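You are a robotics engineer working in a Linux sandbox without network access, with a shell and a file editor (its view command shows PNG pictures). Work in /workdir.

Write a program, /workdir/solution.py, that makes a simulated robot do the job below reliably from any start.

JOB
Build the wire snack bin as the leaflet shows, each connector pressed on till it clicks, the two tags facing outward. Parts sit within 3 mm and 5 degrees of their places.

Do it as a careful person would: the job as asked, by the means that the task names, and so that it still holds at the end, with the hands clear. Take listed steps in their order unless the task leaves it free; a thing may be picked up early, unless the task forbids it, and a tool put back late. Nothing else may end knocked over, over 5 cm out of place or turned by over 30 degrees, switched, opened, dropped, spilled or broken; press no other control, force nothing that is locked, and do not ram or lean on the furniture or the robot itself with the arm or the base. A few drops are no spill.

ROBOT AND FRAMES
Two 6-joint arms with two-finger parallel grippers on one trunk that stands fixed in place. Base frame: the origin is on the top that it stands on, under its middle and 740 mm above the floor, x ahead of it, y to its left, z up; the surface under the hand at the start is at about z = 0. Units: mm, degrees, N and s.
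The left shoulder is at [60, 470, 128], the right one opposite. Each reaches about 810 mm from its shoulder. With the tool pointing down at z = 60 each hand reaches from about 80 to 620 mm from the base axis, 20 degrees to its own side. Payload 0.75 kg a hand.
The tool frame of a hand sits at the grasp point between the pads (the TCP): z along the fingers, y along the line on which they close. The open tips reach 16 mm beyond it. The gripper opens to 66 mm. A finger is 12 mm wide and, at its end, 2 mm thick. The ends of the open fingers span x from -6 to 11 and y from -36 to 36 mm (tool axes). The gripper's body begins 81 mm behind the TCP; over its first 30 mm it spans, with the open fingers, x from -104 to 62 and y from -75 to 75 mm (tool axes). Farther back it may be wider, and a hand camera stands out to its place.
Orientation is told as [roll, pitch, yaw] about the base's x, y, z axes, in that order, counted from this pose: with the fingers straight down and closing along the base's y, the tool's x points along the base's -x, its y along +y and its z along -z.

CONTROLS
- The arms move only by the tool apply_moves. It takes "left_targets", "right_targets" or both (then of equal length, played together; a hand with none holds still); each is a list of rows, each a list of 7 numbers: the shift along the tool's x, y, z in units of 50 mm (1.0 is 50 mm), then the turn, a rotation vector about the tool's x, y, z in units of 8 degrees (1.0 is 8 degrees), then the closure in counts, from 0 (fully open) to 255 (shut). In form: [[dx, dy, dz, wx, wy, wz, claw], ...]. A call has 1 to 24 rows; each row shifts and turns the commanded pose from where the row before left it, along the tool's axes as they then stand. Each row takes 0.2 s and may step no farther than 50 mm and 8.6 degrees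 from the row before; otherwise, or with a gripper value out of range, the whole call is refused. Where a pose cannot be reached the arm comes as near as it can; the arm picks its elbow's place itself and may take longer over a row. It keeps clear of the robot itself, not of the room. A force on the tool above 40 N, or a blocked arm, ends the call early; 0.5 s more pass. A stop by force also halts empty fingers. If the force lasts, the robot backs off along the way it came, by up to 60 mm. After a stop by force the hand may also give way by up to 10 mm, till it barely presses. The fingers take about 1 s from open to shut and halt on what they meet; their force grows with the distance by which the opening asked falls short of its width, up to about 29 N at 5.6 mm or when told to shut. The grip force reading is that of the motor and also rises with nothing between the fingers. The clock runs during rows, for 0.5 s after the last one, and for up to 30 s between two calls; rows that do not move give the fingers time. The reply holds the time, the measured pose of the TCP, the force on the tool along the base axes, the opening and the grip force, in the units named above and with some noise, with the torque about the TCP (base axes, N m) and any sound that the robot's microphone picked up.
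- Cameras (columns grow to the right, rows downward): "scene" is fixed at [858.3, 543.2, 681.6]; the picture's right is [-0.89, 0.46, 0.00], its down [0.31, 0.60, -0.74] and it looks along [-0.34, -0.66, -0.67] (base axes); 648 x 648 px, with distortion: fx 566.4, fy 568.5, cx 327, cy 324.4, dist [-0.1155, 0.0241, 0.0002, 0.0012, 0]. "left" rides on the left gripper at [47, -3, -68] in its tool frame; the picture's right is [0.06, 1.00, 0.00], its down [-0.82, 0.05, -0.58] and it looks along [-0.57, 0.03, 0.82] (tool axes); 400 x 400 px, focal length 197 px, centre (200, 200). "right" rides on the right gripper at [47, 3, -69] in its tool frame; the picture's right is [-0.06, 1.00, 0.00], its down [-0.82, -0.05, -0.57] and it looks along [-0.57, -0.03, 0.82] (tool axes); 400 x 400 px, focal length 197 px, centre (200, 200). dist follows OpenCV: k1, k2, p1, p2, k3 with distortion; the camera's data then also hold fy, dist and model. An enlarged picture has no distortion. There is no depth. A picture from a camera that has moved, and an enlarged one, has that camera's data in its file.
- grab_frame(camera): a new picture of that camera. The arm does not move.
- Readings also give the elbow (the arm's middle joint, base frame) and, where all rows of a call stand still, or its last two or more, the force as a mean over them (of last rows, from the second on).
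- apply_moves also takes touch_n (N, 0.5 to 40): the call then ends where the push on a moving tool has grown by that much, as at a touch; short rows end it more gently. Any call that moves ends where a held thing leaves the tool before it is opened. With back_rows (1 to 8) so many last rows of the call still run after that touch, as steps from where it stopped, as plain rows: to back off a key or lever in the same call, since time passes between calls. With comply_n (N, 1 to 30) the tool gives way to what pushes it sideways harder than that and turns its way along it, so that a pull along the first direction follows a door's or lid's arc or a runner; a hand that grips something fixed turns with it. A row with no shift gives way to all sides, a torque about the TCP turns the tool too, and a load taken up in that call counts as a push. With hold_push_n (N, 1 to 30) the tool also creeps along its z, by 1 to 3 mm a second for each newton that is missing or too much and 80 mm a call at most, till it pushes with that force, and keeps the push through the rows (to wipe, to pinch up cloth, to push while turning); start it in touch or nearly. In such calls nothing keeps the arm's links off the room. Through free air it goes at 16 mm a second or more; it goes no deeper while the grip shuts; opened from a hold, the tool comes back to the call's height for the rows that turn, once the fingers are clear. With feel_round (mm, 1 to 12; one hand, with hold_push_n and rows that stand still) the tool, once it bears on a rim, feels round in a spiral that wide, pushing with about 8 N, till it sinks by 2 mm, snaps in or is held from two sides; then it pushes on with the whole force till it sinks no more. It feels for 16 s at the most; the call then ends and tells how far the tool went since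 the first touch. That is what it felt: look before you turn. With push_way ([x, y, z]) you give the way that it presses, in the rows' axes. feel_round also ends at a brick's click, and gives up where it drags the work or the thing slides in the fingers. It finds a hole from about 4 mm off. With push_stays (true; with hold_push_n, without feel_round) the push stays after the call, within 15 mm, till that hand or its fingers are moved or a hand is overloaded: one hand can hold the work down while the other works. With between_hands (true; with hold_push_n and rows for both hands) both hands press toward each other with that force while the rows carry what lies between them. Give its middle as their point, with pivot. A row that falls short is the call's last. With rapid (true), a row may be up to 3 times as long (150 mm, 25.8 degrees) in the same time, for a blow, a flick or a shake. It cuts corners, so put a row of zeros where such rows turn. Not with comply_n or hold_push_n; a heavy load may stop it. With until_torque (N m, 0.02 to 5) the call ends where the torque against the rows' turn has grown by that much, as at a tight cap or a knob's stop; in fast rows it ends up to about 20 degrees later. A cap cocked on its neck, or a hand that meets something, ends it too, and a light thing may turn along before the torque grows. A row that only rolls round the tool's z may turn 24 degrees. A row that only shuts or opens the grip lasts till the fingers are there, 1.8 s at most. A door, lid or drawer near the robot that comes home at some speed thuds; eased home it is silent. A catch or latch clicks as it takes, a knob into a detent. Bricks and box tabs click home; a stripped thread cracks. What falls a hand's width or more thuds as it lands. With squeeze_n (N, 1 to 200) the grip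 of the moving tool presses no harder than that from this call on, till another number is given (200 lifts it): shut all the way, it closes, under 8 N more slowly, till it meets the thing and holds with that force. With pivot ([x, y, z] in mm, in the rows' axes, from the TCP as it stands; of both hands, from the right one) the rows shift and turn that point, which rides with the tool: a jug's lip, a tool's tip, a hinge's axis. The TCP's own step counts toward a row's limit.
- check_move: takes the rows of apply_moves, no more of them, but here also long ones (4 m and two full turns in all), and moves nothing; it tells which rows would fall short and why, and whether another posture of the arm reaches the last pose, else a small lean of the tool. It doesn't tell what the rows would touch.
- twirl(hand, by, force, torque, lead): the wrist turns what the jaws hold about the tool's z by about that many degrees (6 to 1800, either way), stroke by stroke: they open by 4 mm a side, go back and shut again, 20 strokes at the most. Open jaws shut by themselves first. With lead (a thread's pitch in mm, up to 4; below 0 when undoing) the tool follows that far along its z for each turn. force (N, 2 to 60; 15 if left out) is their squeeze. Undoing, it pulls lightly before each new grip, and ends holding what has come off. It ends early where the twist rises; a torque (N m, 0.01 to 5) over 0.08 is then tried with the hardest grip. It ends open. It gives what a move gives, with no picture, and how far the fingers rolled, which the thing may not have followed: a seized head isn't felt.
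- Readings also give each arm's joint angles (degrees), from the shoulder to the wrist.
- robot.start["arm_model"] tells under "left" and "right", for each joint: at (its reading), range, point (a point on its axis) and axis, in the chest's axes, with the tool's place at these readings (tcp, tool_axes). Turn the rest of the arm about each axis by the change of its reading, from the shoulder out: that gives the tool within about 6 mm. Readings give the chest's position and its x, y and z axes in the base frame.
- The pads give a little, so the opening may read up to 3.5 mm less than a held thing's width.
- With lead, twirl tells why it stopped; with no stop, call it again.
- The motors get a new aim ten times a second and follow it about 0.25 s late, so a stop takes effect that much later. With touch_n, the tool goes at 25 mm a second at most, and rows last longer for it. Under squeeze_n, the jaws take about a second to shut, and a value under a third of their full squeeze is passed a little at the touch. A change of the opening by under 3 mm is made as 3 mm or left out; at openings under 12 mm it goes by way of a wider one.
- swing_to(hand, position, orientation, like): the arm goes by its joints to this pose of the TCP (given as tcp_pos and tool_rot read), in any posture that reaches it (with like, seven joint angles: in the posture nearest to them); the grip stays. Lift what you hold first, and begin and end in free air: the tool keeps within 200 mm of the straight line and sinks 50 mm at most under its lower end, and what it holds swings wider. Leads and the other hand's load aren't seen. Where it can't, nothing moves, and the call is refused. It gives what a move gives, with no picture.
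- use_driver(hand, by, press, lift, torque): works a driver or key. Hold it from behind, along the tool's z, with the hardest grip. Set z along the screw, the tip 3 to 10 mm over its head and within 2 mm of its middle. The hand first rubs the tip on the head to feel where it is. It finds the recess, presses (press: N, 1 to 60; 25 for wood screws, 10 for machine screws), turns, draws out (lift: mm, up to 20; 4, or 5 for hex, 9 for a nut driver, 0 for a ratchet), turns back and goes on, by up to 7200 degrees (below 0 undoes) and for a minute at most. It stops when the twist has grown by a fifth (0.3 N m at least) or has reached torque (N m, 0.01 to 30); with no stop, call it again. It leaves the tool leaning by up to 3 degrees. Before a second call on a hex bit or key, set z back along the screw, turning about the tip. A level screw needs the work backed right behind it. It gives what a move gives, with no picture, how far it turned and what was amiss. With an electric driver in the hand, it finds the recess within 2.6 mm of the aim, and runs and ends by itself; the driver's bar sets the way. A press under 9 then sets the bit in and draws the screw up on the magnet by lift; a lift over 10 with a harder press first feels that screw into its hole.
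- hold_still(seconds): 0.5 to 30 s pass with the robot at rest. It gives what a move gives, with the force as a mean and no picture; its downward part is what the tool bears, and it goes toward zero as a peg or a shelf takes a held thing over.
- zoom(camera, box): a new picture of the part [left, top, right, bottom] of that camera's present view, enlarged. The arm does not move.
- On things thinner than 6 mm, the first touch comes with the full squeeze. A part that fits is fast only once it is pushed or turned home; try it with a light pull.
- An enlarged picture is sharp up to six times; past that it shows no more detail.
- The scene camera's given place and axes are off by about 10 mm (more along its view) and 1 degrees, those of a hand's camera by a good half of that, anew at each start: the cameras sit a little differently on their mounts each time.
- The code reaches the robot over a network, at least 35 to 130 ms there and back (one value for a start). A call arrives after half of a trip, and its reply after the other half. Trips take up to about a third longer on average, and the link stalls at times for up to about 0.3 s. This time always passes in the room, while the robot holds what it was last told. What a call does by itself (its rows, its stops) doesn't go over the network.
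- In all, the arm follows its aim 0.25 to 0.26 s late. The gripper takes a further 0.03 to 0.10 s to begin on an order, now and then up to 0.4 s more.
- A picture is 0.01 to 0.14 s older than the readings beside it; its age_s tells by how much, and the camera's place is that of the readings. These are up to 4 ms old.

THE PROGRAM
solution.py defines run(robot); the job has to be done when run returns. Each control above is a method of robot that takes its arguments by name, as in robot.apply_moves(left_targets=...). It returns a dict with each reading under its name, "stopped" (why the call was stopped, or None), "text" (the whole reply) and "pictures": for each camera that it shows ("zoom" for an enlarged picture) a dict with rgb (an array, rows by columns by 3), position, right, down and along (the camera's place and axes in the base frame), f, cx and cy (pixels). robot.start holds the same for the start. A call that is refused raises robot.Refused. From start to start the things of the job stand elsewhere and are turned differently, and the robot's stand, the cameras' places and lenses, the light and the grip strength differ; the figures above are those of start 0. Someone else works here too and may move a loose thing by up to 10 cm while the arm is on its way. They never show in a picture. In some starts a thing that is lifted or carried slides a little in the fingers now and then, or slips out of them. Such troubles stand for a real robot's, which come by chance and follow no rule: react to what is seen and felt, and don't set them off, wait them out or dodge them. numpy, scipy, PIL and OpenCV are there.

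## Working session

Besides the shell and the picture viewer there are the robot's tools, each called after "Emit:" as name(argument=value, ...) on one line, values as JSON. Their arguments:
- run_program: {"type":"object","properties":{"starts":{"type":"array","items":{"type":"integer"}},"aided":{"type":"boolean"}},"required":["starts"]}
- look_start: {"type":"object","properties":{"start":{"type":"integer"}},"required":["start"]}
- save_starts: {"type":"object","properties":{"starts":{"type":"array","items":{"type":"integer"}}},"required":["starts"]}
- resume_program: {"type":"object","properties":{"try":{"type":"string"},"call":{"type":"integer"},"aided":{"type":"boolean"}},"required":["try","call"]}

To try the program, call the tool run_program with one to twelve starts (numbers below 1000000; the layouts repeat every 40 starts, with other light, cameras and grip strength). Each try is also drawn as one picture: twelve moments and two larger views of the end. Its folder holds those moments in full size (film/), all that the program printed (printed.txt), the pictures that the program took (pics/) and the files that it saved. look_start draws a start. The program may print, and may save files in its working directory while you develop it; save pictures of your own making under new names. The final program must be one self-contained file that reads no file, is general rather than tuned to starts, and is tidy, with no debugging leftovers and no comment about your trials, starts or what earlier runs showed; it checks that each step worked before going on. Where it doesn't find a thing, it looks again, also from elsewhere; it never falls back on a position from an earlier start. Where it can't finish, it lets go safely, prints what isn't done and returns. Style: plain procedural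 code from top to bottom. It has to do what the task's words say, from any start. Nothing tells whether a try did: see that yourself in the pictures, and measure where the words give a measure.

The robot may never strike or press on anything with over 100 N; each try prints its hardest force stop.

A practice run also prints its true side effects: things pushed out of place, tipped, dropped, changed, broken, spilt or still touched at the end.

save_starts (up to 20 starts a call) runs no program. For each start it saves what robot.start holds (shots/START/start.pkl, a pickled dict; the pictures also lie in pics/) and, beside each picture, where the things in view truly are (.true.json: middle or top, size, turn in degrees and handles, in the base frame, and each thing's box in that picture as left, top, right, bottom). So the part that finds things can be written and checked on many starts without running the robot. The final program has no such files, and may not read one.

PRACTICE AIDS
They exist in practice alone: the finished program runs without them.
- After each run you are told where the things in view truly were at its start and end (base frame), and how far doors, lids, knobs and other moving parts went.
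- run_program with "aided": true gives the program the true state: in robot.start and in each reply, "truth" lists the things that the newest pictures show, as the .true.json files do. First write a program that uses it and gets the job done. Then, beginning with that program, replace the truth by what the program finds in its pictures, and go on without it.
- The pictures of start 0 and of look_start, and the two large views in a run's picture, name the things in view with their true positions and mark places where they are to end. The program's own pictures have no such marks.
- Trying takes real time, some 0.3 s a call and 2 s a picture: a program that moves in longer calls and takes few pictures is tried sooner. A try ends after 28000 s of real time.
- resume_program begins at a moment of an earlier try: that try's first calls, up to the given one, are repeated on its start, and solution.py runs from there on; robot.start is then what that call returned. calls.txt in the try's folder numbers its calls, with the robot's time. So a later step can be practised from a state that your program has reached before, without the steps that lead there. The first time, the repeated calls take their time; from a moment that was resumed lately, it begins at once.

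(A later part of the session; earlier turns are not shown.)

```bash
cd /workdir; cat src/i_act.py
```

```text
# ------------------------------------------------------------------ looking closely

HELD = {"grid": (5, 1.5, 5, 2.5, 5, 2.5), "connector": (2, 2, 2, 0.7, 0.7, 1.2), "tag": (4, 4, 4, 5, 5, 5)}
AT_REST = {"grid": (5, 5, 5, 3, 3, 3), "connector": (6, 6, 3, 3, 3, 3), "tag": (5, 5, 5, 4, 4, 4)}
SPAN = {"grid": 100, "connector": 55, "tag": 60}  # how much of the surroundings a close look takes in
ENOUGH = {"grid": 0.7, "connector": 0.5, "tag": 0.4}  # the share of a part's marks that has to fit
LOOK_ALIKES = {"grid": CELLS[1:], "connector": spin(0, [180]), "tag": SQUARE_TURNS[1:]}
FACES = {  # points, with their normals, that tell the most about a part's pose
    "grid": np.array([(x, 0, z, 0, y, 0) for x in (-56, 0, 56) for z in (-56, 0, 56) for y in (-1, 1)]),
    "connector": np.array([(*(19 * out + z * EZ), *out) for out in (EX, EY, -EX, -EY) for z in (-5, 3)]),
    "tag": np.array([(x, 6 * y, z, 0, y, 0) for x in (-20, 20) for z in (-18, 18) for y in (-1, 1)]
                    + [(23 * x, 0, 15, x, 0, 0) for x in (-1, 1)] + [(x, 0, 22, 0, 0, 1) for x in (-20, 20)])}


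def views_of(room, arm, middle, half):
    """Pictures of a spot: from this hand, the scene camera and the other hand, as far as they face it."""
    return [look(room, camera, middle, half) for camera in (arm.side, "scene", other_arm(room, arm).side)
            if unit(carry(inverse(eye_of(room, camera)), middle))[2] > 0.72]


def fits(thing, shown, share):
    return shown >= 15 and share >= ENOUGH.get(thing.kind, 0.6)


def confirm(thing, shown, share):
    log("  seen", thing.kind, shown, share, brief(thing.pose), true_of(thing))
    if not fits(thing, shown, share):
        raise Setback(f"the {thing.kind} is not where it should be")


def go_and_see(room, thing):
    """Takes the nearest empty hand to where its camera sees the most of the thing's faces."""
    middle, holder = thing.pose[:3, 3], holder_of(room, thing)
    arm = min(room.arms.values(), key=lambda arm: (arm.held is not None, length(middle - SHOULDER[arm.side])))
    if holder is None:
        park(room, other_arm(room, arm))
    near = 85 + SPAN[thing.kind] + 70 * (holder is not None)
    options = viewpoints(room, arm, middle, near, near + 130, 2000)
    if len(options):
        points, normals = carry(thing.pose, FACES[thing.kind][:, :3]), FACES[thing.kind][:, 3:] @ thing.pose[:3, :3].T
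        solids, balls = solids_of(others(room, thing), opaque_only=True), robot_balls(other_arm(room, arm))
        eyes = carry(forward(arm.side, options), arm.mount[:3, 3])
        face_on = np.clip((unit(eyes[:, None] - points) * normals).sum(axis=2), 0, 0.75)
        seen = (face_on * [in_sight(eye, points, solids, balls) for eye in eyes]).sum(axis=1)
        cost = np.abs(options - arm.q).max(axis=1) / 100 - 8 * seen / max(seen.max(), 1)
        log("  vantage", len(options), seen.max(), seen[np.argmin(cost)])
        travel(room, arm, options[np.argmin(cost + room.chance.uniform(0, room.unrest, len(cost)))], FULL_OPENING)
    return arm


def inspect(room, thing):
    """A close look tells how a loose part lies."""
    arm = go_and_see(room, thing)
    views = [look(room, camera, thing.pose[:3, 3], SPAN[thing.kind] * (1.3 if thing.kind == "grid" else 1))
             for camera in (arm.side, "scene")]
    if thing.kind == "connector":
        shown, share = fit_connector(room, views, thing, (6, 6, 6, 6, 6))
        found = shown > 15 and share > 0.7
    elif thing.kind == "grid":
        known = thing.pose
        for pair in (views[::-1], views):
            guesses = grid_guesses(room, pair[0], thing, project(pair[0], known[:3, 3])[0])
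            found = place_grid(room, pair, thing, [known] + guesses)
            if found:
                break
    else:
        pixels = patches(views[0], thing.word, thing.pose[2, 3])
        found = len(pixels) and place_tag(room, views, thing, pixels[0]) > 0.85 - room.unrest / 25
    log("  inspected", thing.kind, found, brief(thing.pose), true_of(thing))
    if not found:
        forget(room, thing)
        raise Setback(f"the {thing.kind} is not where it should be")


def ways_to_slide(arm):
    """How a held part may have moved: between the pads, and a grid also round a wire that they pinch."""
    pads = arm.tool @ shift(z=PAD)
    x, z, swung = every(np.arange(-12, 13, 2), np.arange(-12, 13, 2), np.arange(-40, 41, 2.5))
    ways = [pose(about(1, swung), np.c_[x, 0 * x, z])]
    for wire in arm.grip[:3, :3].T[::2] if arm.held.kind == "grid" else ():
        ways.append(pose(Rotation.from_rotvec(np.outer(np.arange(-25, 25, 0.5), wire), degrees=True).as_matrix()))
    return [pads @ way @ inverse(pads) for way in ways]


def gauge(room, arm, views, also=()):
    """Measures how the part lies in the fingers, and where the things in `also` stand. If it is not as it was,
    the ways in which it may have slid are tried; a grid may be a whole cell off, the others another way round."""
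    thing, enough = arm.held, ENOUGH[arm.held.kind]
    for each in also:
        confirm(each, *locate(room, views, each))
    for view in views:
        view.doubt = view.doubt * (1 if also or view.camera == views[0].camera else 3)
    posed = [thing, *also, *views]
    first, trials = [each.pose for each in posed], []

    def adopt(poses):
        for each, T in zip(posed, poses):
            move_thing(room, each, T)

    def attempt(T, handicap, aligned=False):
        adopt([T] + first[1:])
        if aligned:
            align(room, views, thing)
        for reaches in ((5, 2.5, 1.2), (2, 1.2)):
            shown, share = fit(room, views, [thing, *also], [HELD[thing.kind]] + [RESTING] * len(also), reaches)[0]
        likeness = 150 * tag_scores(room, views, thing, thing.pose[None])[0] if thing.kind == "tag" else 0
        trials.append((shown * (share - enough) + likeness - handicap, shown, share, [each.pose for each in posed]))
        trials.sort(key=lambda trial: -trial[0])

    def in_doubt():
        return trials[0][2] < enough + 0.2

    attempt(first[0], 0)
    if in_doubt() and not also:
        attempt(first[0], 3, aligned=True)
    if in_doubt():
        adopt(first)
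        for slides in 2 * ways_to_slide(arm):
            thing.pose = best_pose(room, views, thing, slides @ thing.pose)
        attempt(thing.pose, 6, aligned=not also)
    for T in trials[0][3][0] @ LOOK_ALIKES[thing.kind] if in_doubt() or thing.kind == "tag" else ():
        attempt(T, 13, aligned=not also)
    _, shown, share, poses = trials[0]
    adopt(poses)
    log("  trials", len(trials), [t[:3] for t in trials[:3]], "grip change", step_of(inverse(arm.grip) @ inverse(arm.tool) @ thing.pose) / TO_RADIANS, [step_of(inverse(v.taken_at) @ v.pose)[:3] for v in views])
    confirm(thing, shown, share)
    arm.grip = inverse(arm.tool) @ thing.pose
    if apart(first[0], thing.pose)[1] > 15:
        raise Setback(f"the {thing.kind} has turned in the fingers")


# ------------------------------------------------------------------ handling the parts

EMPTY = 0.3  # below this opening there is nothing between the fingers
LET_GO_WITHIN = {"grid": (2.3, 2.3, 3, 2.5), "connector": (2.3, 2.3, 9, 8), "tag": (1.4, 3.5, 9, 8)}  # x, y, z, angle
SEATED_WITHIN = {"grid": (3.8, 2.8, 4.5), "connector": (2.8, 10.8, 12.5), "tag": (2.2, 2.8, 4.5)}  # aside, above, angle


def pinch(room, thing, hold):
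    """The last stretch to a grasp, along the fingers; then they shut."""
    arm, T = hold.arm, thing.pose @ hold.tool
    way = T[:3, 2]
    glide(room, arm, T @ shift(z=-24))
    settle(room, arm, T @ shift(z=-16), way, across=1.2, along=4)
    if ease_to(room, arm, T @ shift(z=-hold.sink / 2), way, step=6) > 3:
        raise Setback(f"the {arm.side} hand meets something")
    settle(room, arm, T @ shift(z=-hold.sink / 2), way, across=1.0, along=1.5, tries=4)
    if hold.sink:
        ease_to(room, arm, T @ shift(z=hold.sink), way, step=2.5, limit=4)
    if hold.sink or miss(arm, T, ORIGIN) @ way > 1.5:
        relax(room, arm)
    set_fingers(room, arm, 0)
    log("  shut", arm.width, "for", hold.width, miss(arm, T, ORIGIN))
    if arm.width < EMPTY or abs(arm.width - hold.width) > 2.5:
        raise Setback(f"the fingers do not have the {thing.kind} as they should")


def take_hold(room, thing, hold):
    pinch(room, thing, hold)
    x, _, z = (inverse(hold.arm.tool) @ thing.pose @ hold.tool)[:3, 3]
    hold.arm.held, hold.arm.grip = thing, shift(x, 0, z) @ inverse(hold.tool)
    thing.base = thing.seat = None


def let_go(room, arm, opening):
    relax(room, arm)
    arm.held = None
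    set_fingers(room, arm, opening)
    glide(room, arm, arm.tool @ shift(z=-18))
    glide(room, arm, arm.tool @ shift(z=18 - BACK_OFF))


def pick_up(room, thing, step):
    arm = step.arm
    park(room, other_arm(room, arm))
    travel(room, arm, joints_for(arm.side, thing.pose @ step.tool @ shift(z=-BACK_OFF)), step.opening)
    views = views_of(room, arm, thing.pose[:3, 3], SPAN[thing.kind])
    if thing.base is room.rack:
        confirm(room.rack, *locate(room, views, room.rack))
        confirm(thing, *fit(room, views, [thing, room.rack], [IN_RACK, RESTING], (2, 1.2))[0])
    else:
        confirm(thing, *locate(room, views, thing, AT_REST[thing.kind]))
    take_hold(room, thing, step)
    if ease_to(room, arm, shift(z=LIFT) @ arm.tool, EZ, step=12, near=3, limit=14) > 8:
        raise Setback(f"the {thing.kind} does not come free")


def hand_over(room, thing, step):
    giver = holder_of(room, thing)
    taker = other_arm(room, giver)
    park(room, taker)
    travel(room, giver, joints_for(giver.side, step.place @ inverse(giver.grip)))
    views = views_of(room, go_and_see(room, thing), thing.pose[:3, 3], SPAN[thing.kind])
    gauge(room, giver, views)
    travel(room, taker, joints_for(taker.side, thing.pose @ step.next.tool @ shift(z=-BACK_OFF)), step.next.opening)
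    gauge(room, giver, views_of(room, taker, thing.pose[:3, 3], SPAN[thing.kind]) + views[:1])
    take_hold(room, thing, step.next)
    let_go(room, giver, step.opening)
    park(room, giver)


def put_down(room, thing, step):
    arm, T = step.arm, step.place @ inverse(step.arm.grip)
    park(room, other_arm(room, arm))
    travel(room, arm, joints_for(arm.side, shift(z=LIFT) @ T))
    gauge(room, arm, views_of(room, arm, thing.pose[:3, 3], SPAN[thing.kind]))
    T = step.place @ inverse(arm.grip)
    glide(room, arm, shift(z=12) @ T)
    ease_to(room, arm, shift(z=-0.5) @ T, -EZ, step=4, limit=4)
    let_go(room, arm, step.opening)


def roomy_approach(room, arm, T):
    """Joint angles a little above T, to the side that has the most room."""
    ways = np.vstack([about(2, np.arange(0, 360, 30)) @ (34, 0, 22), 40 * EZ])
    q = joints_for(arm.side, pose(p=np.array([0.3, 0.65, 1])[:, None, None] * ways) @ T, joints_for(arm.side, T))
    cost = posture_cost(q).max(axis=0)
    fair = np.isfinite(cost)
    if not fair.any():
        raise Setback(f"the {arm.side} arm cannot reach that far")
    cost[fair] -= np.minimum(clearance(room, arm, q[:, fair], bulk(arm)), 24).sum(axis=0) / 6
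    return q[-1, np.argmin(cost)]


def off_seat(room, thing, seat):
    """Shift (the floor's axes) and angle between a part and its seat."""
    _, wide = apart(room.floor.pose @ seat.place @ thing.shape.alike, thing.pose)
    return carry(inverse(room.floor.pose), thing.pose[:3, 3]) - seat.place[:3, 3], wide.min()


def fit_in(room, thing, step):
    """Lowers the part onto its seat. A tag comes from outside and leans its long leg on the wire, which leads it."""
    arm, floor, drop, is_tag = step.arm, room.floor, DROP[thing.kind], thing.kind == "tag"
    place = inverse(floor.pose) @ shift(z=-drop) @ step.place

    def tool_at(height, inward=0.0):
        return floor.pose @ shift(0, inward * is_tag, height) @ place @ inverse(arm.grip)

    def check():
        middle = thing.pose[:3, 3] - 25 * EZ * (thing.kind == "grid")
        gauge(room, arm, views_of(room, arm, middle, SPAN[thing.kind] + 15), [floor])
        return carry(inverse(arm.tool), thing.pose[:3, 3] - 56 * EZ * (thing.kind == "grid"))

    def lower(lean):
        """Where a connector's slots miss the wires, it is twisted to and fro."""
        grip = arm.grip
        for twist in (0, 0, 3, -3, -6, 6) if thing.kind == "connector" else (0, 0):
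            arm.grip = grip @ spin(2, twist)
            left = ease_to(room, arm, tool_at(drop - 1, lean), -EZ, lowest, step=2.5, limit=6)
            log("  twist", twist, left)
            if left > 0.7:
                relax(room, arm)
            if left < 3:
                return
        arm.grip = grip

    park(room, other_arm(room, arm))
    travel(room, arm, roomy_approach(room, arm, tool_at(HOVER, -6)))
    watcher = go_and_see(room, thing)
    lowest = check()
    for lean in (1.5, 3.0, 4.0):
        glide(room, arm, tool_at(HOVER + 2, -6))
        settle(room, arm, tool_at(HOVER, -6), -EZ, lowest, across=1.0)
        lowest = check()
        settle(room, arm, tool_at(HOVER - 2, lean), -EZ, lowest)
        lower(lean)
        lowest = check()
        off, angle = off_seat(room, thing, step.seat)
        if is_tag and off[2] < 9 and abs(off[0]) > 1:
            settle(room, arm, tool_at(drop - 1), -EZ, lowest, tries=4)
            lowest = check()
            off, angle = off_seat(room, thing, step.seat)
        log("  lowered", off, angle)
        if (np.abs(off) < LET_GO_WITHIN[thing.kind][:3]).all() and angle < LET_GO_WITHIN[thing.kind][3]:
            let_go(room, arm, step.opening)
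            thing.pose, thing.base, thing.seat = floor.pose @ place, floor, step.seat
            check_seated(room, [thing], arm, SPAN[thing.kind] + 15)
            return park(room, watcher)
        ease_to(room, arm, shift(z=HOVER - off[2]) @ arm.tool, EZ, step=8, near=2)
    raise Setback(f"the {thing.kind} does not go onto its seat")


def misplaced(room, parts, arm, half):
    """Those of the parts that pictures from where the arms stand do not show on their seats."""
    views = views_of(room, arm, np.mean([part.pose[:3, 3] for part in parts], axis=0), half)
    confirm(room.floor, *locate(room, views, room.floor))
    wrong = []
    for part in parts:
        part.pose = room.floor.pose @ part.seat.place
        if part.kind == "tag":
            part.pose = slid_along(room, views, part, part.pose)
        shown, share = fit(room, views, [part, room.floor], [(2, 2, 3, 2, 2, 2), RESTING], (4, 2, 1.2))[0]
        off, angle = off_seat(room, part, part.seat)
        log("  seated", part.kind, shown, share, off, angle, true_of(part))
        if not fits(part, shown, share) or np.greater([length(off[:2]), off[2], angle], SEATED_WITHIN[part.kind]).any():
            wrong.append(part)
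    return wrong


def check_seated(room, parts, arm, half):
    """A part that does not seem to sit right gets two more looks from close by, and then counts as loose."""
    for part in misplaced(room, parts, arm, half) if parts else ():
        if all(misplaced(room, [part], go_and_see(room, part), SPAN[part.kind] + 15) for _ in range(2)):
            part.base = part.seat = None
            raise Setback(f"a {part.kind} does not sit right")


def straighten(room, grid):
    """A grid may lean in its slots so far that no connector goes over it; a pinch sets it upright."""
    grasps, seat = SimpleNamespace(**vars(grasps_for(room, "grid"))), grid.seat
    grasps.cost = np.where(grasps.sink > 0, np.inf, grasps.cost)
    _, arm, number = best_hold(room, grasps, [room.floor.pose @ seat.place], 0, [grid])
    if arm is not None:
        hold = hold_of(grasps, arm, number)
        log("STEP straighten", arm.side, brief(hold.tool))
        park(room, other_arm(room, arm))
        backed_off = room.floor.pose @ seat.place @ hold.tool @ shift(z=-BACK_OFF)
        travel(room, arm, joints_for(arm.side, backed_off), hold.opening)
        confirm(room.floor, *locate(room, views_of(room, arm, grid.pose[:3, 3], SPAN["grid"] + 15), room.floor))
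        grid.pose = room.floor.pose @ seat.place
        pinch(room, grid, hold)
        let_go(room, arm, hold.opening)
        check_seated(room, [grid], arm, SPAN["grid"] + 15)


def press_home(room, connector):
    """Presses on a connector, over the grids that carry it, harder and harder till it clicks."""
    options, place = grasps_for(room, "press"), connector.seat.place
    spot = shift(*(-5.5 * np.sign(place[:2, 3])), 10) @ place
    _, arm, number = best_hold(room, options, [room.floor.pose @ spot], LIFT)
    if arm is None:
        raise Setback("no hand reaches the connector's top")
    tool = spot @ shift(z=-PRESS_GAP) @ options.pose[number]
    tip = carry(inverse(tool), spot[:3, 3])
    park(room, other_arm(room, arm))
    travel(room, arm, joints_for(arm.side, shift(z=LIFT) @ room.floor.pose @ tool))
    if misplaced(room, [connector], arm, SPAN["connector"] + 15):
        raise Setback("the connector does not sit right")
    T, clicks = room.floor.pose @ tool, room.clicks
    glide(room, arm, shift(z=14) @ T)
    settle(room, arm, shift(z=10) @ T, -EZ, tip, across=1.0)
    ease_to(room, arm, shift(z=-4) @ T, -EZ, tip, step=3, limit=4)
    try:
        for force in (10, 14, 17, 20, 23, 26, 29, 31, 33, 35, 36):
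            aside = miss(arm, T, tip)[:2]
            if room.clicks == clicks and length(aside) < 8:
                push(room, arm, T, force, aside)
                log("  push", force, arm.force, miss(arm, T, tip))
    finally:
        connector.clicked = room.clicks > clicks
    relax(room, arm)
    glide(room, arm, shift(z=LIFT) @ arm.tool)
    if not connector.clicked:
        raise Setback("the connector does not click")


def bring(room, thing, seat):
    """Takes a part to its seat, hold by hold."""
    actions = {"pick": pick_up, "hand over": hand_over, "put down": put_down, "fit": fit_in}
    for _ in range(9):
        if holder_of(room, thing) is None and thing.base is None:
            inspect(room, thing)
        step = plan(room, thing, seat)
        log("STEP", step.action, thing.kind, step.arm.side)
        try:
            actions[step.action](room, thing, step)
        except Setback:
            room.failed.append((thing.kind, step.node))
            raise
        if thing.seat is seat:
            return
    raise Setback(f"the {thing.kind} does not get to its seat")


def slide_floor(room, goal):
    """Takes the floor by a foot and slides it to the goal."""
    floor, grasps, start = room.floor, grasps_for(room, "connector"), room.floor.pose
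    feet = [shift(x, y, 12) for x, y in FEET]
    options = [best_hold(room, grasps, [start @ foot, goal @ foot], 10) for foot in feet]
    best = np.argmin([option[0] + abs(x) / 200 for option, (x, _) in zip(options, FEET)])
    _, arm, number = options[best]
    if arm is None:
        raise Setback("no hand reaches a foot of the floor")
    hold = hold_of(grasps, arm, number)
    hold.tool = feet[best] @ hold.tool
    log("STEP slide", arm.side, FEET[best], brief(start @ hold.tool))
    park(room, other_arm(room, arm))
    travel(room, arm, joints_for(arm.side, start @ hold.tool @ shift(z=-BACK_OFF)), hold.opening)
    confirm(floor, *locate(room, views_of(room, arm, carry(start, feet[best][:3, 3] / 2), 150), floor))
    pinch(room, floor, hold)
    grasped = arm.tool
    for share in (0.25, 0.5, 0.75, 1):
        glide(room, arm, blend(start, goal, share) @ inverse(start) @ grasped)
    move_thing(room, floor, pose(goal[:3, :3], goal[:3, 3] + (floor.pose - start)[:3, 3]))
    let_go(room, arm, hold.opening)
    park(room, arm)
```

```bash
cd /workdir; cat src/d_see.py
```

```text
# ------------------------------------------------------------------ pictures

WORK_MIDDLE, WORK_HALF = np.array([480.0, 30.0, 0.0]), np.array([260.0, 540.0])  # the table within reach
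TURNS = 12  # directions in which lines are looked for
DARK = math.log(55 + 12)  # a wire does not show against anything darker
RESTING = (15, 15, 0.6, 0.2, 0.2, 8)  # doubt (mm, degrees) about the pose of a thing that stands on the table
IN_RACK, LOOSE = (2, 2, 1, 2, 1, 1), (8, 8, 8, 6, 6, 6)


def eye_of(room, camera):
    return room.scene_pose if camera == "scene" else room.arms[camera].tool @ room.arms[camera].mount


def new_view(room, camera, picture):
    """A picture with its camera's true pose, and the robot as it stood in it."""
    rgb = cv2.GaussianBlur(picture["rgb"].astype(np.float32), (0, 0), 0.7)
    T = eye_of(room, camera)
    robot = np.vstack([robot_balls(arm) for arm in room.arms.values()])
    robot = robot[length(robot[:, :3] - T[:3, 3]) > robot[:, 3] + 8]
    view = SimpleNamespace(camera=camera, rgb=rgb, logs=np.log(rgb + 12), gray=np.log(rgb.mean(axis=2) + 12),
                           f=picture["f"], centre=np.array([picture["cx"], picture["cy"]]) - 0.5, size=len(rgb),
                           doubt=np.array([1, 1, 1, 0.1, 0.1, 0.1]) * (2 if camera == "scene" else 1),
                           taken_at=T, pose=T, robot=robot, maps={})
    if camera not in room.white:
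        room.white[camera] = table_colour(view)
    view.white = room.white[camera]
    return view


def look(room, camera, middle, half):
    """An enlarged picture of what lies within `half` mm of a point."""
    lens = room.lenses[camera]
    local = carry(inverse(eye_of(room, camera)), middle)
    slope = local[:2] / max(local[2], 1)
    size, bend = len(lens["rgb"]), 1 + lens.get("dist", [0])[0] * min(slope @ slope, 1)
    reach = round(np.clip(lens["f"] * half * (1 + slope @ slope) / length(local), size / 12 + 0.5, size / 2 - 1))
    pixel = [lens["cx"], lens["cy"]] + lens["f"] * slope * bend
    x, y = np.clip(pixel, reach, size - reach).round().astype(int).tolist()
    reply = room.robot.zoom(camera=camera, box=[x - reach, y - reach, x + reach, y + reach])
    return new_view(room, camera, reply["pictures"]["zoom"])


def table_colour(view):
    """The colour in which this camera shows the white table."""
    pixels = np.stack(np.meshgrid(*[np.linspace(2, view.size - 3, 50)] * 2), axis=-1)
    on_table = (np.abs(spot_at(view, pixels, 0) - WORK_MIDDLE)[..., :2] < 0.8 * WORK_HALF).all(axis=-1)
    colours = sample(view.rgb, pixels)[on_table | (on_table.sum() < 50)]
    return np.median(colours[colours.min(axis=1) >= np.percentile(colours.min(axis=1), 55)], axis=0)


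def project(view, points):
    """Pixels of base-frame points, and how many pixels a mm spans there."""
    local = carry(inverse(view.pose), points)
    scale = view.f / np.maximum(local[..., 2], 1.0)
    return view.centre + local[..., :2] * scale[..., None], scale


def sample(image, pixels):
    return cv2.remap(image, pixels.astype(np.float32), None, cv2.INTER_LINEAR, borderMode=cv2.BORDER_REPLICATE)


def depths(solids, eye, rays, shrink=0.0):
    """How far along each ray from the eye each solid begins; infinite where the ray misses it."""
    poses, halves, is_round = solids
    halves = halves[:, None] - shrink
    start, ray = carry(inverse(poses), eye)[:, None], rays @ poses[:, :3, :3] + 1e-9
    near, far = (-np.sign(ray) * halves - start) / ray, (np.sign(ray) * halves - start) / ray
    start, ray = start[is_round, :, :2], ray[is_round, :, :2]
    a, b = (ray ** 2).sum(-1), (ray * start).sum(-1)
    root = np.sqrt(np.maximum(b * b - a * ((start ** 2).sum(-1) - halves[is_round, :, 0] ** 2), 0))
    near[is_round, :, :2], far[is_round, :, :2] = ((-b - root) / a)[..., None], ((-b + root) / a)[..., None]
    near = np.maximum(np.maximum(near[..., 0], near[..., 1]), np.maximum(near[..., 2], 0))
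    return np.where(near + 1e-3 < np.minimum(np.minimum(far[..., 0], far[..., 1]), far[..., 2]), near, np.inf)


def free_sight(eye, rays, solids, balls):
    """How far the eye sees along each ray before a solid or a ball is in the way."""
    to_ball = balls[:, :3] - eye
    ahead = to_ball @ rays.T
    grazed = (ahead > 0) & ((to_ball ** 2).sum(-1)[:, None] - ahead ** 2 < (balls[:, 3:] + 1.5) ** 2)
    return np.minimum(depths(solids, eye, rays, 0.6).min(axis=0), np.where(grazed, ahead, np.inf).min(axis=0))


def in_sight(eye, points, solids, balls):
    return free_sight(eye, unit(points - eye), solids, balls) > length(points - eye) - 1.5


def rays_through(view, pixels):
    local = np.concatenate([(pixels - view.centre) / view.f, np.ones(pixels.shape[:-1] + (1,))], axis=-1)
    return unit(local) @ view.pose[:3, :3].T


def spot_at(view, pixels, height):
    """Where the rays through the pixels come down to that height."""
    rays = rays_through(view, pixels)
    return view.pose[:3, 3] + rays * ((height - view.pose[2, 3]) / np.minimum(rays[..., 2], -1e-3))[..., None]


def facing(eye, marks):
    """Which marks face the eye; marks of an outline count only where they are one."""
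    toward = unit(eye[..., None, :] - marks[:, AT])
    a, b = (marks[:, FACE_A] * toward).sum(-1), (marks[:, FACE_B] * toward).sum(-1)
    flat = (marks[:, FACE_A] == marks[:, FACE_B]).all(axis=1)
    edge = np.where(marks[:, OUTLINE] > 0, a * b < 0, np.maximum(a, b) > np.where(flat, 0.3, 0.05))
    return (edge | (marks[:, RADIUS] > 0)) & (np.abs((marks[:, ALONG] * toward).sum(-1)) < 0.95)


def visible(view, marks, solids):
    pixels, _ = project(view, marks[:, AT])
    eye = view.pose[:3, 3]
    shown = facing(eye, marks) & (pixels > 4).all(axis=1) & (pixels < view.size - 5).all(axis=1)
    shown &= (marks[:, AT] - eye) @ view.pose[:3, 2] > 25
    if shown.any():
        shown[shown] = in_sight(eye, marks[shown, AT], solids, view.robot)
    return shown


def wire_picture(view, wires):
    """For each pixel that a wire covers, how many pixels a mm spans on the nearest one."""
    stops = wires[:, None, :3] + np.linspace(0, 1, 6)[:, None] * (wires[:, None, 3:6] - wires[:, None, :3])
    pieces = np.stack([stops[:, :-1], stops[:, 1:]], axis=2).reshape(-1, 2, 3)
    ends, scale = project(view, pieces)
    radii = np.repeat(wires[:, 6], 5)[:, None] * scale
    aside = unit(ends[:, 1] - ends[:, 0])[:, None, ::-1] * [1, -1] * radii[..., None]
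    corners = np.concatenate([ends + aside, (ends - aside)[:, ::-1]], axis=1)
    within = ((corners.max(axis=1) > 0) & (corners.min(axis=1) < view.size)).all(axis=1)
    shown = within & (scale.max(axis=1) < view.f / 20)
    picture = np.zeros((view.size, view.size), np.float32)
    for piece in sorted(np.flatnonzero(shown), key=lambda piece: scale[piece, 0]):
        cv2.fillConvexPoly(picture, (16 * corners[piece]).astype(np.int32), float(scale[piece].mean()), shift=4)
    return picture


def lines_at(view, marks):
    """The marks in a picture: pixels, pixels for a mm, directions along, directions across (outward at an edge)."""
    pixels, scale = project(view, marks[:, AT])
    along = unit(project(view, marks[:, AT] + marks[:, ALONG])[0] - pixels)
    across = along[:, ::-1] * [1, -1]
    outward = project(view, marks[:, AT] + marks[:, FACE_A] + marks[:, FACE_B])[0] - pixels
    return pixels, scale, along, across * np.where((across * outward).sum(1) < 0, -1, 1)[:, None]


def open_sides(view, marks, wires, reach):
    """On which sides a mark could show: no other wire is in front of it or within the reach of the search, and
    beside a wire it is light enough. An edge minds only the wires in front."""
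    pixels, scale, _, across = lines_at(view, marks)
    away = (marks[:, RADIUS] * scale + 1.6)[:, None] + np.outer(0.6 * reach * scale, np.linspace(0, 1, 5))
    spots = np.round(pixels[:, None] + np.multiply.outer([-1, 1], away[..., None] * across[:, None])).reshape(-1, 5, 2)
    covered, light = (sample(image, spots).reshape(2, -1, 5).max(axis=2) for image in (wires, view.gray))
    in_front = sample(wires, np.round(pixels[None]))[0] * (view.f / scale - 14) < view.f
    open_wires = (covered == 0) & (light > DARK) & in_front
    return np.where(marks[:, RADIUS] > 0, open_wires, (covered <= 0.97 * scale).all(axis=0))


def tint(view, word):
    """How much each pixel has the colour of that tag, in light or shade; above 0.5 it is the tag's."""
    if word not in view.maps:
        red, green, blue = np.moveaxis(np.log(view.rgb / view.white + 0.03), 2, 0)
        if word == "sweet":
            strength = np.minimum(red - green, 0.8 * (red - green) + 1.3 * (blue - green)) - 0.2
        else:
            strength = green - blue - 1.3 * np.abs(red - green) - 0.24
        view.maps[word] = np.clip(0.5 + strength / 0.24, 0, 1).astype(np.float32)
    return view.maps[word]


def measure(view, marks, sides, reach, word):
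    """Looks across each mark for its wire or edge. Gives the pixels found, the directions across and which count."""
    pixels, scale, along, across = lines_at(view, marks)
    shares = np.linspace(-1, 1, 25)
    span = np.maximum(reach * scale, 1.5)[:, None]
    gap = np.maximum(np.maximum(0.2 * scale, 0.8)[:, None], span / 12)

    def rise(image, offset):
        line = pixels[:, None] + across[:, None] * (span * shares + offset)[..., None]
        beside, step = (along * np.maximum(0.6 * scale, 1)[:, None])[:, None], (across * gap)[:, None]
        return sum(sample(image, line + k * beside + step) - sample(image, line + k * beside - step)
                   for k in (-1, 0, 1)) / 3

    if word:
        strength = np.maximum(-rise(tint(view, word), 0), 0) / 3
    else:
        half = np.maximum(marks[:, RADIUS] * scale, 1.0)[:, None]
        flanks = np.maximum([-rise(view.gray, -half), rise(view.gray, half)], 0)
        dark = np.sqrt(np.where(sides[..., None], flanks, flanks[::-1]).prod(axis=0))
        strength = np.where(marks[:, RADIUS, None] > 0, dark, length(rise(view.logs, 0)) / 1.7)
    best = np.argmax(np.sqrt(strength) * np.exp(-0.4 * shares ** 2), axis=1)
    rows, peak = np.arange(len(best)), np.clip(best, 1, len(shares) - 2)
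    for _ in range(3):
        peak = np.clip(peak + np.argmax([strength[rows, peak + k] for k in (-1, 0, 1)], axis=0) - 1, 1, len(shares) - 2)
    before, top, after = (strength[rows, peak + k] for k in (-1, 0, 1))
    fraction = np.clip(0.5 * (before - after) / np.minimum(before - 2 * top + after, -1e-9), -1, 1)
    found = pixels + across * span * (shares[peak] + fraction / 12)[:, None]
    return found, across, (top > 0.045) & (top >= before) & (top >= after)


def marks_of(room, thing, apart_from=()):
    """The marks of a thing and of the grids fitted to it, in its own frame."""
    parts = [part for part in others(room, *apart_from) if part.base is thing and part.kind == "grid"]
    return np.vstack([thing.shape.marks] + [moved_marks(inverse(thing.pose) @ part.pose, part.shape.marks)
                                            for part in parts])


def observe(room, views, things, marks, reach):
    """What each view shows of each thing's marks."""
    scene = others(room, *things) + list(things)
    solids = solids_of(scene, opaque_only=True)
    wires = np.vstack([moved_wires(thing.pose, thing.shape.wires) for thing in scene])
    sightings = []
    for v, view in enumerate(views):
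        covered = wire_picture(view, wires)
        for t, thing in enumerate(things):
            placed = moved_marks(thing.pose, marks[t])
            shown = np.flatnonzero(visible(view, placed, solids))
            sides = open_sides(view, placed[shown], covered, reach) if len(shown) else np.zeros((2, 0), bool)
            shown, sides = shown[sides.any(axis=0)], sides[:, sides.any(axis=0)]
            if len(shown):
                found, across, counts = measure(view, placed[shown], sides, reach, thing.word)
                sightings.append(SimpleNamespace(view=v, thing=t, points=marks[t][shown, AT], found=found,
                                                 across=across, counts=counts))
    return sightings


def fit(room, views, things, doubts, reaches=(4, 2, 1)):
    """Moves the things, and the cameras as far as their poses are in doubt, till the marks lie on what the
    views show. The first camera counts the most. Gives for each thing how many marks show and which share fits."""
    marks = [marks_of(room, thing, things) for thing in things]
    doubts = [*doubts, 0.2 * views[0].doubt] + [view.doubt for view in views[1:]]
    stiffness = ((np.array(doubts) * TO_RADIANS) ** -2).ravel()
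    first_poses = [thing.pose for thing in things]
    steps = np.array([np.zeros(6)] * len(things) + [step_of(inverse(view.taken_at) @ view.pose) for view in views])
    for reach in reaches:
        sightings = observe(room, views, things, marks, reach)
        for _ in range(4):
            H, b = np.diag(stiffness), -stiffness * steps.ravel()
            for seen in sightings:
                view, M = views[seen.view], inverse(views[seen.view].pose) @ things[seen.thing].pose
                local = carry(M, seen.points)
                scale = view.f / local[:, 2]
                error = ((seen.found - view.centre - local[:, :2] * scale[:, None]) * seen.across).sum(1)
                pull = np.c_[seen.across, -(seen.across * local[:, :2]).sum(1) / local[:, 2]] * scale[:, None]
                own = pull @ M[:3, :3]
                J = np.c_[own, np.cross(seen.points, own), -pull, -np.cross(local, pull)]
                weight = seen.counts / (1 + (error / np.maximum(0.45 * reach * scale, 0.6)) ** 2) ** 2
                weight /= np.maximum(0.4, 0.3 * scale) ** 2
                at = np.r_[6 * seen.thing + np.arange(6), 6 * (len(things) + seen.view) + np.arange(6)]
                H[np.ix_(at, at)] += J.T @ (J * weight[:, None])
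                b[at] += J.T @ (weight * error)
                seen.fits = seen.counts & (np.abs(error) < np.maximum(0.55 * scale, 0.7))
            steps += np.linalg.solve(H, b).reshape(-1, 6)
            for t, thing in sorted(enumerate(things), key=lambda pair: pair[1].base is not None):
                move_thing(room, thing, first_poses[t] @ nudge(steps[t]))
            for view, step in zip(views, steps[len(things):]):
                view.pose = view.taken_at @ nudge(step)
    fits = [np.concatenate([[]] + [seen.fits for seen in sightings if seen.thing == t]) for t in range(len(things))]
    return [(len(each), each.sum() / max(len(each), 1)) for each in fits]


# ------------------------------------------------------------------ searching a picture


def line_maps(view, wires, scale):
    """For each direction, how strongly a dark wire (or else an edge) runs through or near each pixel."""
    key = (wires, round(2 * math.log2(scale)))
    if key not in view.maps:
        blur = max((1.2 if wires else 0.7) * scale, 0.6)
        image = cv2.GaussianBlur(view.gray if wires else view.logs, (0, 0), blur)
        orders = ((2, 0), (1, 1), (0, 2)) if wires else ((1, 0), (0, 1))
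        slopes = [cv2.Sobel(image, cv2.CV_32F, *order) for order in orders]
        power = []
        for angle in np.arange(TURNS) * math.pi / TURNS:
            x, y = -math.sin(angle), math.cos(angle)
            if wires:
                power.append((x * x * slopes[0] + 2 * x * y * slopes[1] + y * y * slopes[2]) * (blur ** 2 + 1) / 0.5)
            else:
                power.append(np.sqrt(cv2.transform((x * slopes[0] + y * slopes[1]) ** 2, np.ones((1, 3))))
                             * math.hypot(blur, 1) / 1.6)
        maps = []
        for k in range(TURNS):
            lines = np.clip(power[k] - np.abs(power[k - TURNS // 2]), 0, 1)
            lines = cv2.GaussianBlur(lines, (0, 0), max(scale, 0.7))
            maps.append((lines - 0.7 * cv2.blur(lines, (int(20 * scale) | 1,) * 2)).astype(np.float16))
        view.maps[key] = np.pad(np.array(maps)[:, 1:-1, 1:-1], ((0, 0), (1, 1), (1, 1)))
    return view.maps[key]


def map_cells(view, points, directions):
    """Direction, row and column under which the maps list lines through the points."""
    pixels, _ = project(view, points)
    ways = np.round(bearing(project(view, points + directions)[0] - pixels) * TURNS / 180).astype(int) % TURNS
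    columns, rows = np.moveaxis(np.clip(np.round(pixels), 0, view.size - 1).astype(int), -1, 0)
    return ways, rows, columns


def line_strength(view, maps, points, directions):
    return maps[map_cells(view, points, directions)].astype(np.float32)


def best_pose(room, views, thing, poses):
    """The one among nearby poses at which the thing's marks meet the most lines."""
    solids, marks = solids_of(others(room, thing), opaque_only=True), thing.shape.marks
    total = np.zeros(len(poses))
    for view in views:
        eye = view.pose[:3, 3]
        unhidden = in_sight(eye, carry(thing.pose, marks[:, AT]), solids, view.robot)
        shown = facing(carry(inverse(poses), eye), marks) & unhidden
        maps = line_maps(view, thing.kind == "grid", project(view, thing.pose[:3, 3])[1])
        directions = marks[:, ALONG] @ np.swapaxes(poses[:, :3, :3], 1, 2)
        total += (line_strength(view, maps, carry(poses, marks[:, AT]), directions) * shown).sum(axis=1)
    return poses[np.argmax(total)]


def align(room, views, thing, reach=9.0):
    """Slides each picture till the thing's marks meet the most lines."""
    marks = moved_marks(thing.pose, marks_of(room, thing))
    x, y = every(*[np.arange(-reach, reach + 0.1, 0.75)] * 2)
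    for view in views:
        shown = marks[visible(view, marks, solids_of(room.things, opaque_only=True))]
        slides, total = np.c_[x, y] @ view.pose[:3, :2].T, np.zeros(len(x))
        for wires in set(shown[:, RADIUS] > 0):
            some = shown[(shown[:, RADIUS] > 0) == wires]
            maps = line_maps(view, wires, np.median(project(view, some[:, AT])[1]))
            total += line_strength(view, maps, some[:, AT] - slides[:, None], some[:, ALONG]).sum(axis=1)
        view.pose = pose(p=slides[np.argmax((total + 1) * (1 - 0.012 * np.hypot(x, y)))]) @ view.pose


def locate(room, views, thing, doubt=RESTING):
    """Finds a thing that is a few millimetres from where it is thought to be, in the first camera's frame."""
    align(room, views, thing)
    return fit(room, views, [thing], [doubt], (3, 2, 1.2))[0]


def sweep(view, marks, stances, middle, half, step, count, mask=None):
    """Slides the marks, in each of the given stances, over a part of the table; gives the best poses.
    With a mask, only poses count whose middle shows within it."""
    cells = np.ceil(np.array(half) / step).astype(int)
    pad = math.ceil(length(marks[:, AT]).max() / step) + 1
    x, y = (middle[i] + step * np.arange(-cells[i] - pad, cells[i] + pad + 1) for i in range(2))
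    table = np.stack([*np.meshgrid(x, y, indexing="ij"), np.zeros((len(x), len(y)))], axis=-1)
    scale = project(view, np.array([middle[0], middle[1], 0]))[1]
    layers, scores, spots = {}, [], table[pad:-pad, pad:-pad]
    for stance in stances:
        placed = moved_marks(stance, marks)
        placed = placed[facing(view.pose[:3, 3] - [middle[0], middle[1], 0], placed)]
        heights = np.round(placed[:, 2] / step).astype(int)
        ways = np.round(placed[:, ALONG] * np.where(placed[:, ALONG] @ [1, 0.01, 3] < 0, -4, 4)[:, None]).astype(int)
        total = np.zeros(2 * cells + 1, np.float32)
        for (i, k), height, way, radius in zip(np.round(placed[:, :2] / step).astype(int) + pad, heights, ways,
                                               placed[:, RADIUS]):
            key = (bool(radius > 0), height, *way)
            if key not in layers:
                layers[key] = line_strength(view, line_maps(view, key[0], scale), table + height * step * EZ, way / 4)
            total += layers[key][i:i + total.shape[0], k:k + total.shape[1]]
        if mask is not None:
            total *= sample(mask, project(view, spots + stance[:3, 3])[0])
        scores.append(total / max(len(placed), 1))
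    scores, found = np.array(scores), []
    for _ in range(count):
        stance, i, k = np.unravel_index(np.argmax(scores), scores.shape)
        found.append(shift(*spots[i, k]) @ stances[stance])
        scores[:, length(spots - spots[i, k]) < 8 * step] = -1
    return found
```

```bash
cd /workdir; cat src/j_main.py; sed -n '/^def building_cost/,$p' src/h_plan.py
```

```text
# ------------------------------------------------------------------ after a setback


def back_away(room, arm):
    """Takes the hand out of whatever it was doing: upward with a load, else along its fingers."""
    if arm.held is not None and arm.width < EMPTY:
        forget(room, arm.held)
        arm.held = None
    if clearance(room, arm, arm.q, bulk(arm)) < 15:
        relax(room, arm)
        if arm.held is not None:
            glide(room, arm, shift(z=LIFT) @ arm.tool)
        else:
            let_go(room, arm, arm.opening or min(arm.width + 14, FULL_OPENING))


def set_aside(room, arm):
    """Lowers what the hand holds onto a free part of the table till it touches, and lets go."""
    thing, load = arm.held, bulk(arm)
    x, y, tilt = every(range(300, 580, 20), range(-460, 470, 20), (5, 25, 45))
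    spots = np.c_[x, y, 0 * x]
    tools = tool_pose(spots, bearing(spots - SHOULDER[arm.side]), tilt)
    tools[:, 2, 3] = LIFT - (carry(tools, load[:, :3])[..., 2] - load[:, 3]).min(axis=1)
    q = joints_for(arm.side, tools)
    landings = np.c_[carry(tools, arm.grip[:3, 3])[:, :2], 0 * x + 10, 0 * x]
    space = gaps(solids_of(others(room, thing)), landings, 110, False)
    cost = posture_cost(q) + (110 - space) / 15 + np.abs(y) / 400 + room.chance.uniform(0, room.unrest, len(x))
    best = np.argsort(cost)[:min(np.isfinite(cost).sum(), 40)]
    park(room, other_arm(room, arm))
    travel(room, arm, q[best[np.argmin(cost[best] + crowding(clearance(room, arm, q[best], load) / 4))]])
    ease_to(room, arm, shift(z=-LIFT - 15) @ arm.tool, -EZ, step=4, limit=4)
    let_go(room, arm, min(arm.width + 20, FULL_OPENING))
    forget(room, thing)


def find_again(room, thing, enough):
    """Looks for a big thing round its last place; gives how far it has moved."""
    known = thing.pose
    try:
        find_big(room, thing, bearing(known[:3, 0]) + np.arange(-60, 61, 2), known[:3, 3], (130, 130), enough)
    except Setback:
        move_thing(room, thing, known)
        raise
    return sum(apart(known, thing.pose))


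def shows(room, views, thing):
    """Whether the views show a loose part where it was."""
    if thing.kind == "tag":
        return tag_scores(room, views, thing, thing.pose[None])[0] > 0.5
    known = thing.pose
    if thing.base is room.rack:
        locate(room, views, room.rack)
        shown, share = fit(room, views, [thing], [IN_RACK], (3, 2, 1.2))[0]
    else:
        shown, share = locate(room, views, thing, AT_REST[thing.kind])
    log("  there?", thing.kind, shown, share, brief(thing.pose))
    if thing.base is None or not fits(thing, shown, share):
        thing.pose = known
    return fits(thing, shown, share)


def is_there(room, thing):
    """What the scene camera does not show gets a second look from close by."""
    middle, half = thing.pose[:3, 3], SPAN[thing.kind]
    return (shows(room, [look(room, "scene", middle, half)], thing)
            or shows(room, views_of(room, go_and_see(room, thing), middle, half), thing))


def look_over(room):
    """Checks the parts on the bin that no connector locks yet, and sets leaning grids upright."""
    locks = [part.pose[:3, 3] for part in room.things if part.clicked]
    parts = [part for part in room.things if part.seat
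             and (part.kind == "tag" or all(length(lock - part.pose[:3, 3]) > 90 for lock in locks))]
    park_both(room)
    check_seated(room, parts, room.arms["left"], 170)
    for part in 3 * parts if all(seat.kind != "grid" for seat in open_seats(room)) else ():
        if part.kind == "grid" and off_seat(room, part, part.seat)[1] > 1.3:
            straighten(room, part)


def take_stock(room):
    """Clears the view, and finds out where everything is now."""
    for arm in sorted(room.arms.values(), key=lambda arm: arm.held is not None):
        back_away(room, arm)
    park_both(room)
    if find_again(room, room.floor, 0.65) > 12 or 1.5 < room.unrest < 2.1:
        room.floor_placed = False
    racked = [thing for thing in room.things if thing.base is room.rack]
    for grid in racked:
        grid.pose = min(room.rack.pose @ RACK_SLOTS, key=lambda slot: apart(slot, grid.pose)[0])
    if racked:
        find_again(room, room.rack, 0.62)
    find_again(room, things_of(room, "board")[0], 0.2)
    for arm in room.arms.values():
        if arm.held is not None and room.unrest > 2:
            set_aside(room, arm)
    look_over(room)
    for thing in list(room.things):
        if thing.kind in PARTS and thing.seat is None and holder_of(room, thing) is None and not is_there(room, thing):
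            forget(room, thing)
    find_parts(room)


# ------------------------------------------------------------------ the job


def place_floor(room):
    """Settles where the bin is built and which side is its front."""
    goal, flip = place_for_floor(room)
    if sum(apart(goal, room.floor.pose)) > 1:
        slide_floor(room, goal)
        find_again(room, room.floor, 0.65)
    room.floor.pose = room.floor.pose @ flip
    room.seats, room.floor_placed = in_order(room, room.floor.pose), True


def open_seats(room):
    parts = [part_on(room, seat) for seat in room.seats]
    return [seat for seat, part in zip(room.seats, parts)
            if part is None or (part.kind == "connector" and not part.clicked)]


def choose_part(room, seat):
    """The part in a hand, else the one that is easiest to pick up; a fallen grid goes before those in the rack."""
    spare = [thing for thing in things_of(room, seat.kind) if thing.word == seat.word and not thing.clicked
             and (thing.seat is None or thing.kind == "connector")]
    for arm in room.arms.values():
        if any(arm.held is thing for thing in spare):
            return arm.held
        if arm.held is not None:
            set_aside(room, arm)
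    if not spare or (seat.kind == "grid" and missing(room, "grid") and room.unrest < 1):
        raise Setback(f"a {seat.kind} is not to be found")
    return min(spare, key=lambda thing: 10 * (thing.base is room.rack)
               + best_hold(room, grasps_for(room, seat.kind), [thing.pose], LIFT, [thing])[0])


def fill(room, seat):
    """A connector that will not click after several presses is taken off and set on anew."""
    part = part_on(room, seat)
    if part is None or part.presses >= 3:
        part = part or choose_part(room, seat)
        part.presses = 0
        bring(room, part, seat)
    if seat.kind == "connector":
        part.presses += 1
        press_home(room, part)


def prepare(room):
    room.things, room.margin = things_of(room, "unseen") or room.things, 45.0
    clear_view(room)
    survey(room)
    checkpoint(room, "surveyed")
    calibrate(room)
    room.margin = 22.0
    find_parts(room)
    room.prepared = True
    checkpoint(room, "calibrated")


def build(room):
    """Fills the open seats in the leaflet's order; one that gives much trouble is put off within its step."""
    if not room.floor_placed:
        place_floor(room)
    while open_seats(room):
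        due = [seat for seat in open_seats(room) if seat.stage == open_seats(room)[0].stage]
        seat = due[-1 if room.unrest > 3.5 else 0]
        fill(room, seat)
        room.unrest, room.failed = 0.0, []
        if all(later.stage > seat.stage for later in open_seats(room)):
            look_over(room)
        checkpoint(room, seat.kind)


def work(room):
    """Goes on after each setback, choosing its grasps more freely, till the bin stands or nothing helps."""
    for attempt in range(40):
        try:
            if not room.prepared:
                prepare(room)
            elif attempt:
                take_stock(room)
            build(room)
            return True
        except Exception as setback:
            log("SETBACK", setback, "" if isinstance(setback, Setback) else _tb.format_exc())
            print(f"Setback: {setback}.")
            room.unrest += 0.6
            checkpoint(room, "setback")
            if room.unrest > 5.5:
                break
    return False


def finish(room):
    """Leaves the hands empty and clear."""
    for arm in sorted(room.arms.values(), key=lambda arm: arm.held is not None):
        for _ in range(4):
            try:
                back_away(room, arm)
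                if arm.held is not None:
                    set_aside(room, arm)
                park(room, arm)
                break
            except Exception as setback:
                log("SETBACK", setback, "" if isinstance(setback, Setback) else _tb.format_exc())
                print(f"Setback: {setback}.")
                room.unrest += 1


def run(robot):
    room = new_room(robot)
    done = work(room)
    finish(room)
    print("The bin is built." if done else "The bin is not finished, or its last check failed.")
    for seat in open_seats(room):
        print(f"Not done: a {seat.kind} of the leaflet's step {seat.stage}.")
def building_cost(room, T, limit):
    """How hard the open seats are to reach with the floor at T; it stops counting at the limit."""
    seats = in_order(room, T)
    parts = [new_thing(seat.kind, T @ seat.place) for seat in seats]
    around, total = beside_bin(room) + [new_thing("floor", T)], 0.0
    for number in sorted(range(len(parts)), key=lambda number: -abs(parts[number].pose[0, 3] - 470)):
        trial, part = SimpleNamespace(**{**vars(room), "things": around + parts[:number]}), parts[number]
        if part_on(room, seats[number]) is None:
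            cost, arm, _ = best_hold(trial, grasps_for(room, part.kind), [shift(z=DROP[part.kind]) @ part.pose],
                                     HOVER - DROP[part.kind], limit=math.sqrt(limit - total))
            if arm is None:
                return np.inf
            total += cost ** 2
    return total


def place_for_floor(room):
    """Where the floor is to stand for the work, and which way its front is to be."""
    start = room.floor.pose
    x, y, turned = every(range(-90, 61, 15), range(-60, 61, 20), range(-60, 61, 12))
    goals = pose(about(2, turned) @ start[:3, :3], start[:3, 3] + np.c_[x, y, 0 * x])
    far = np.hypot(x, y)
    effort = 3 * (far + np.abs(turned) > 0) + far / 20 + np.abs(turned) / 12 + 7 * ((far > 45) | (np.abs(turned) > 25))
    solids, feet = solids_of(beside_bin(room)), room.floor.shape.balls
    flips = spin(2, (0,) if any(thing.seat for thing in room.things) else (0, 180))
    least_gap = min(gaps(solids, moved_balls(start, feet), table=False).min() - 1, 12)
    best = (200.0, None, None)
    for number in np.argsort(effort):
        way = np.array([blend(start, goals[number], share) for share in (0.25, 0.5, 0.75, 1)])
        if effort[number] < best[0] and gaps(solids, moved_balls(way, feet), table=False).min() > least_gap:
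            for flip in flips:
                cost = effort[number] + building_cost(room, goals[number] @ flip, best[0] - effort[number])
                if cost < best[0]:
                    best = (cost, goals[number], flip)
    if best[1] is None:
        raise Setback("there is no place at which the hands reach all of the bin")
    log("floor place", best[0], step_of(inverse(start) @ best[1]) / TO_RADIANS, brief(best[1] @ best[2]))
    return best[1:]
```

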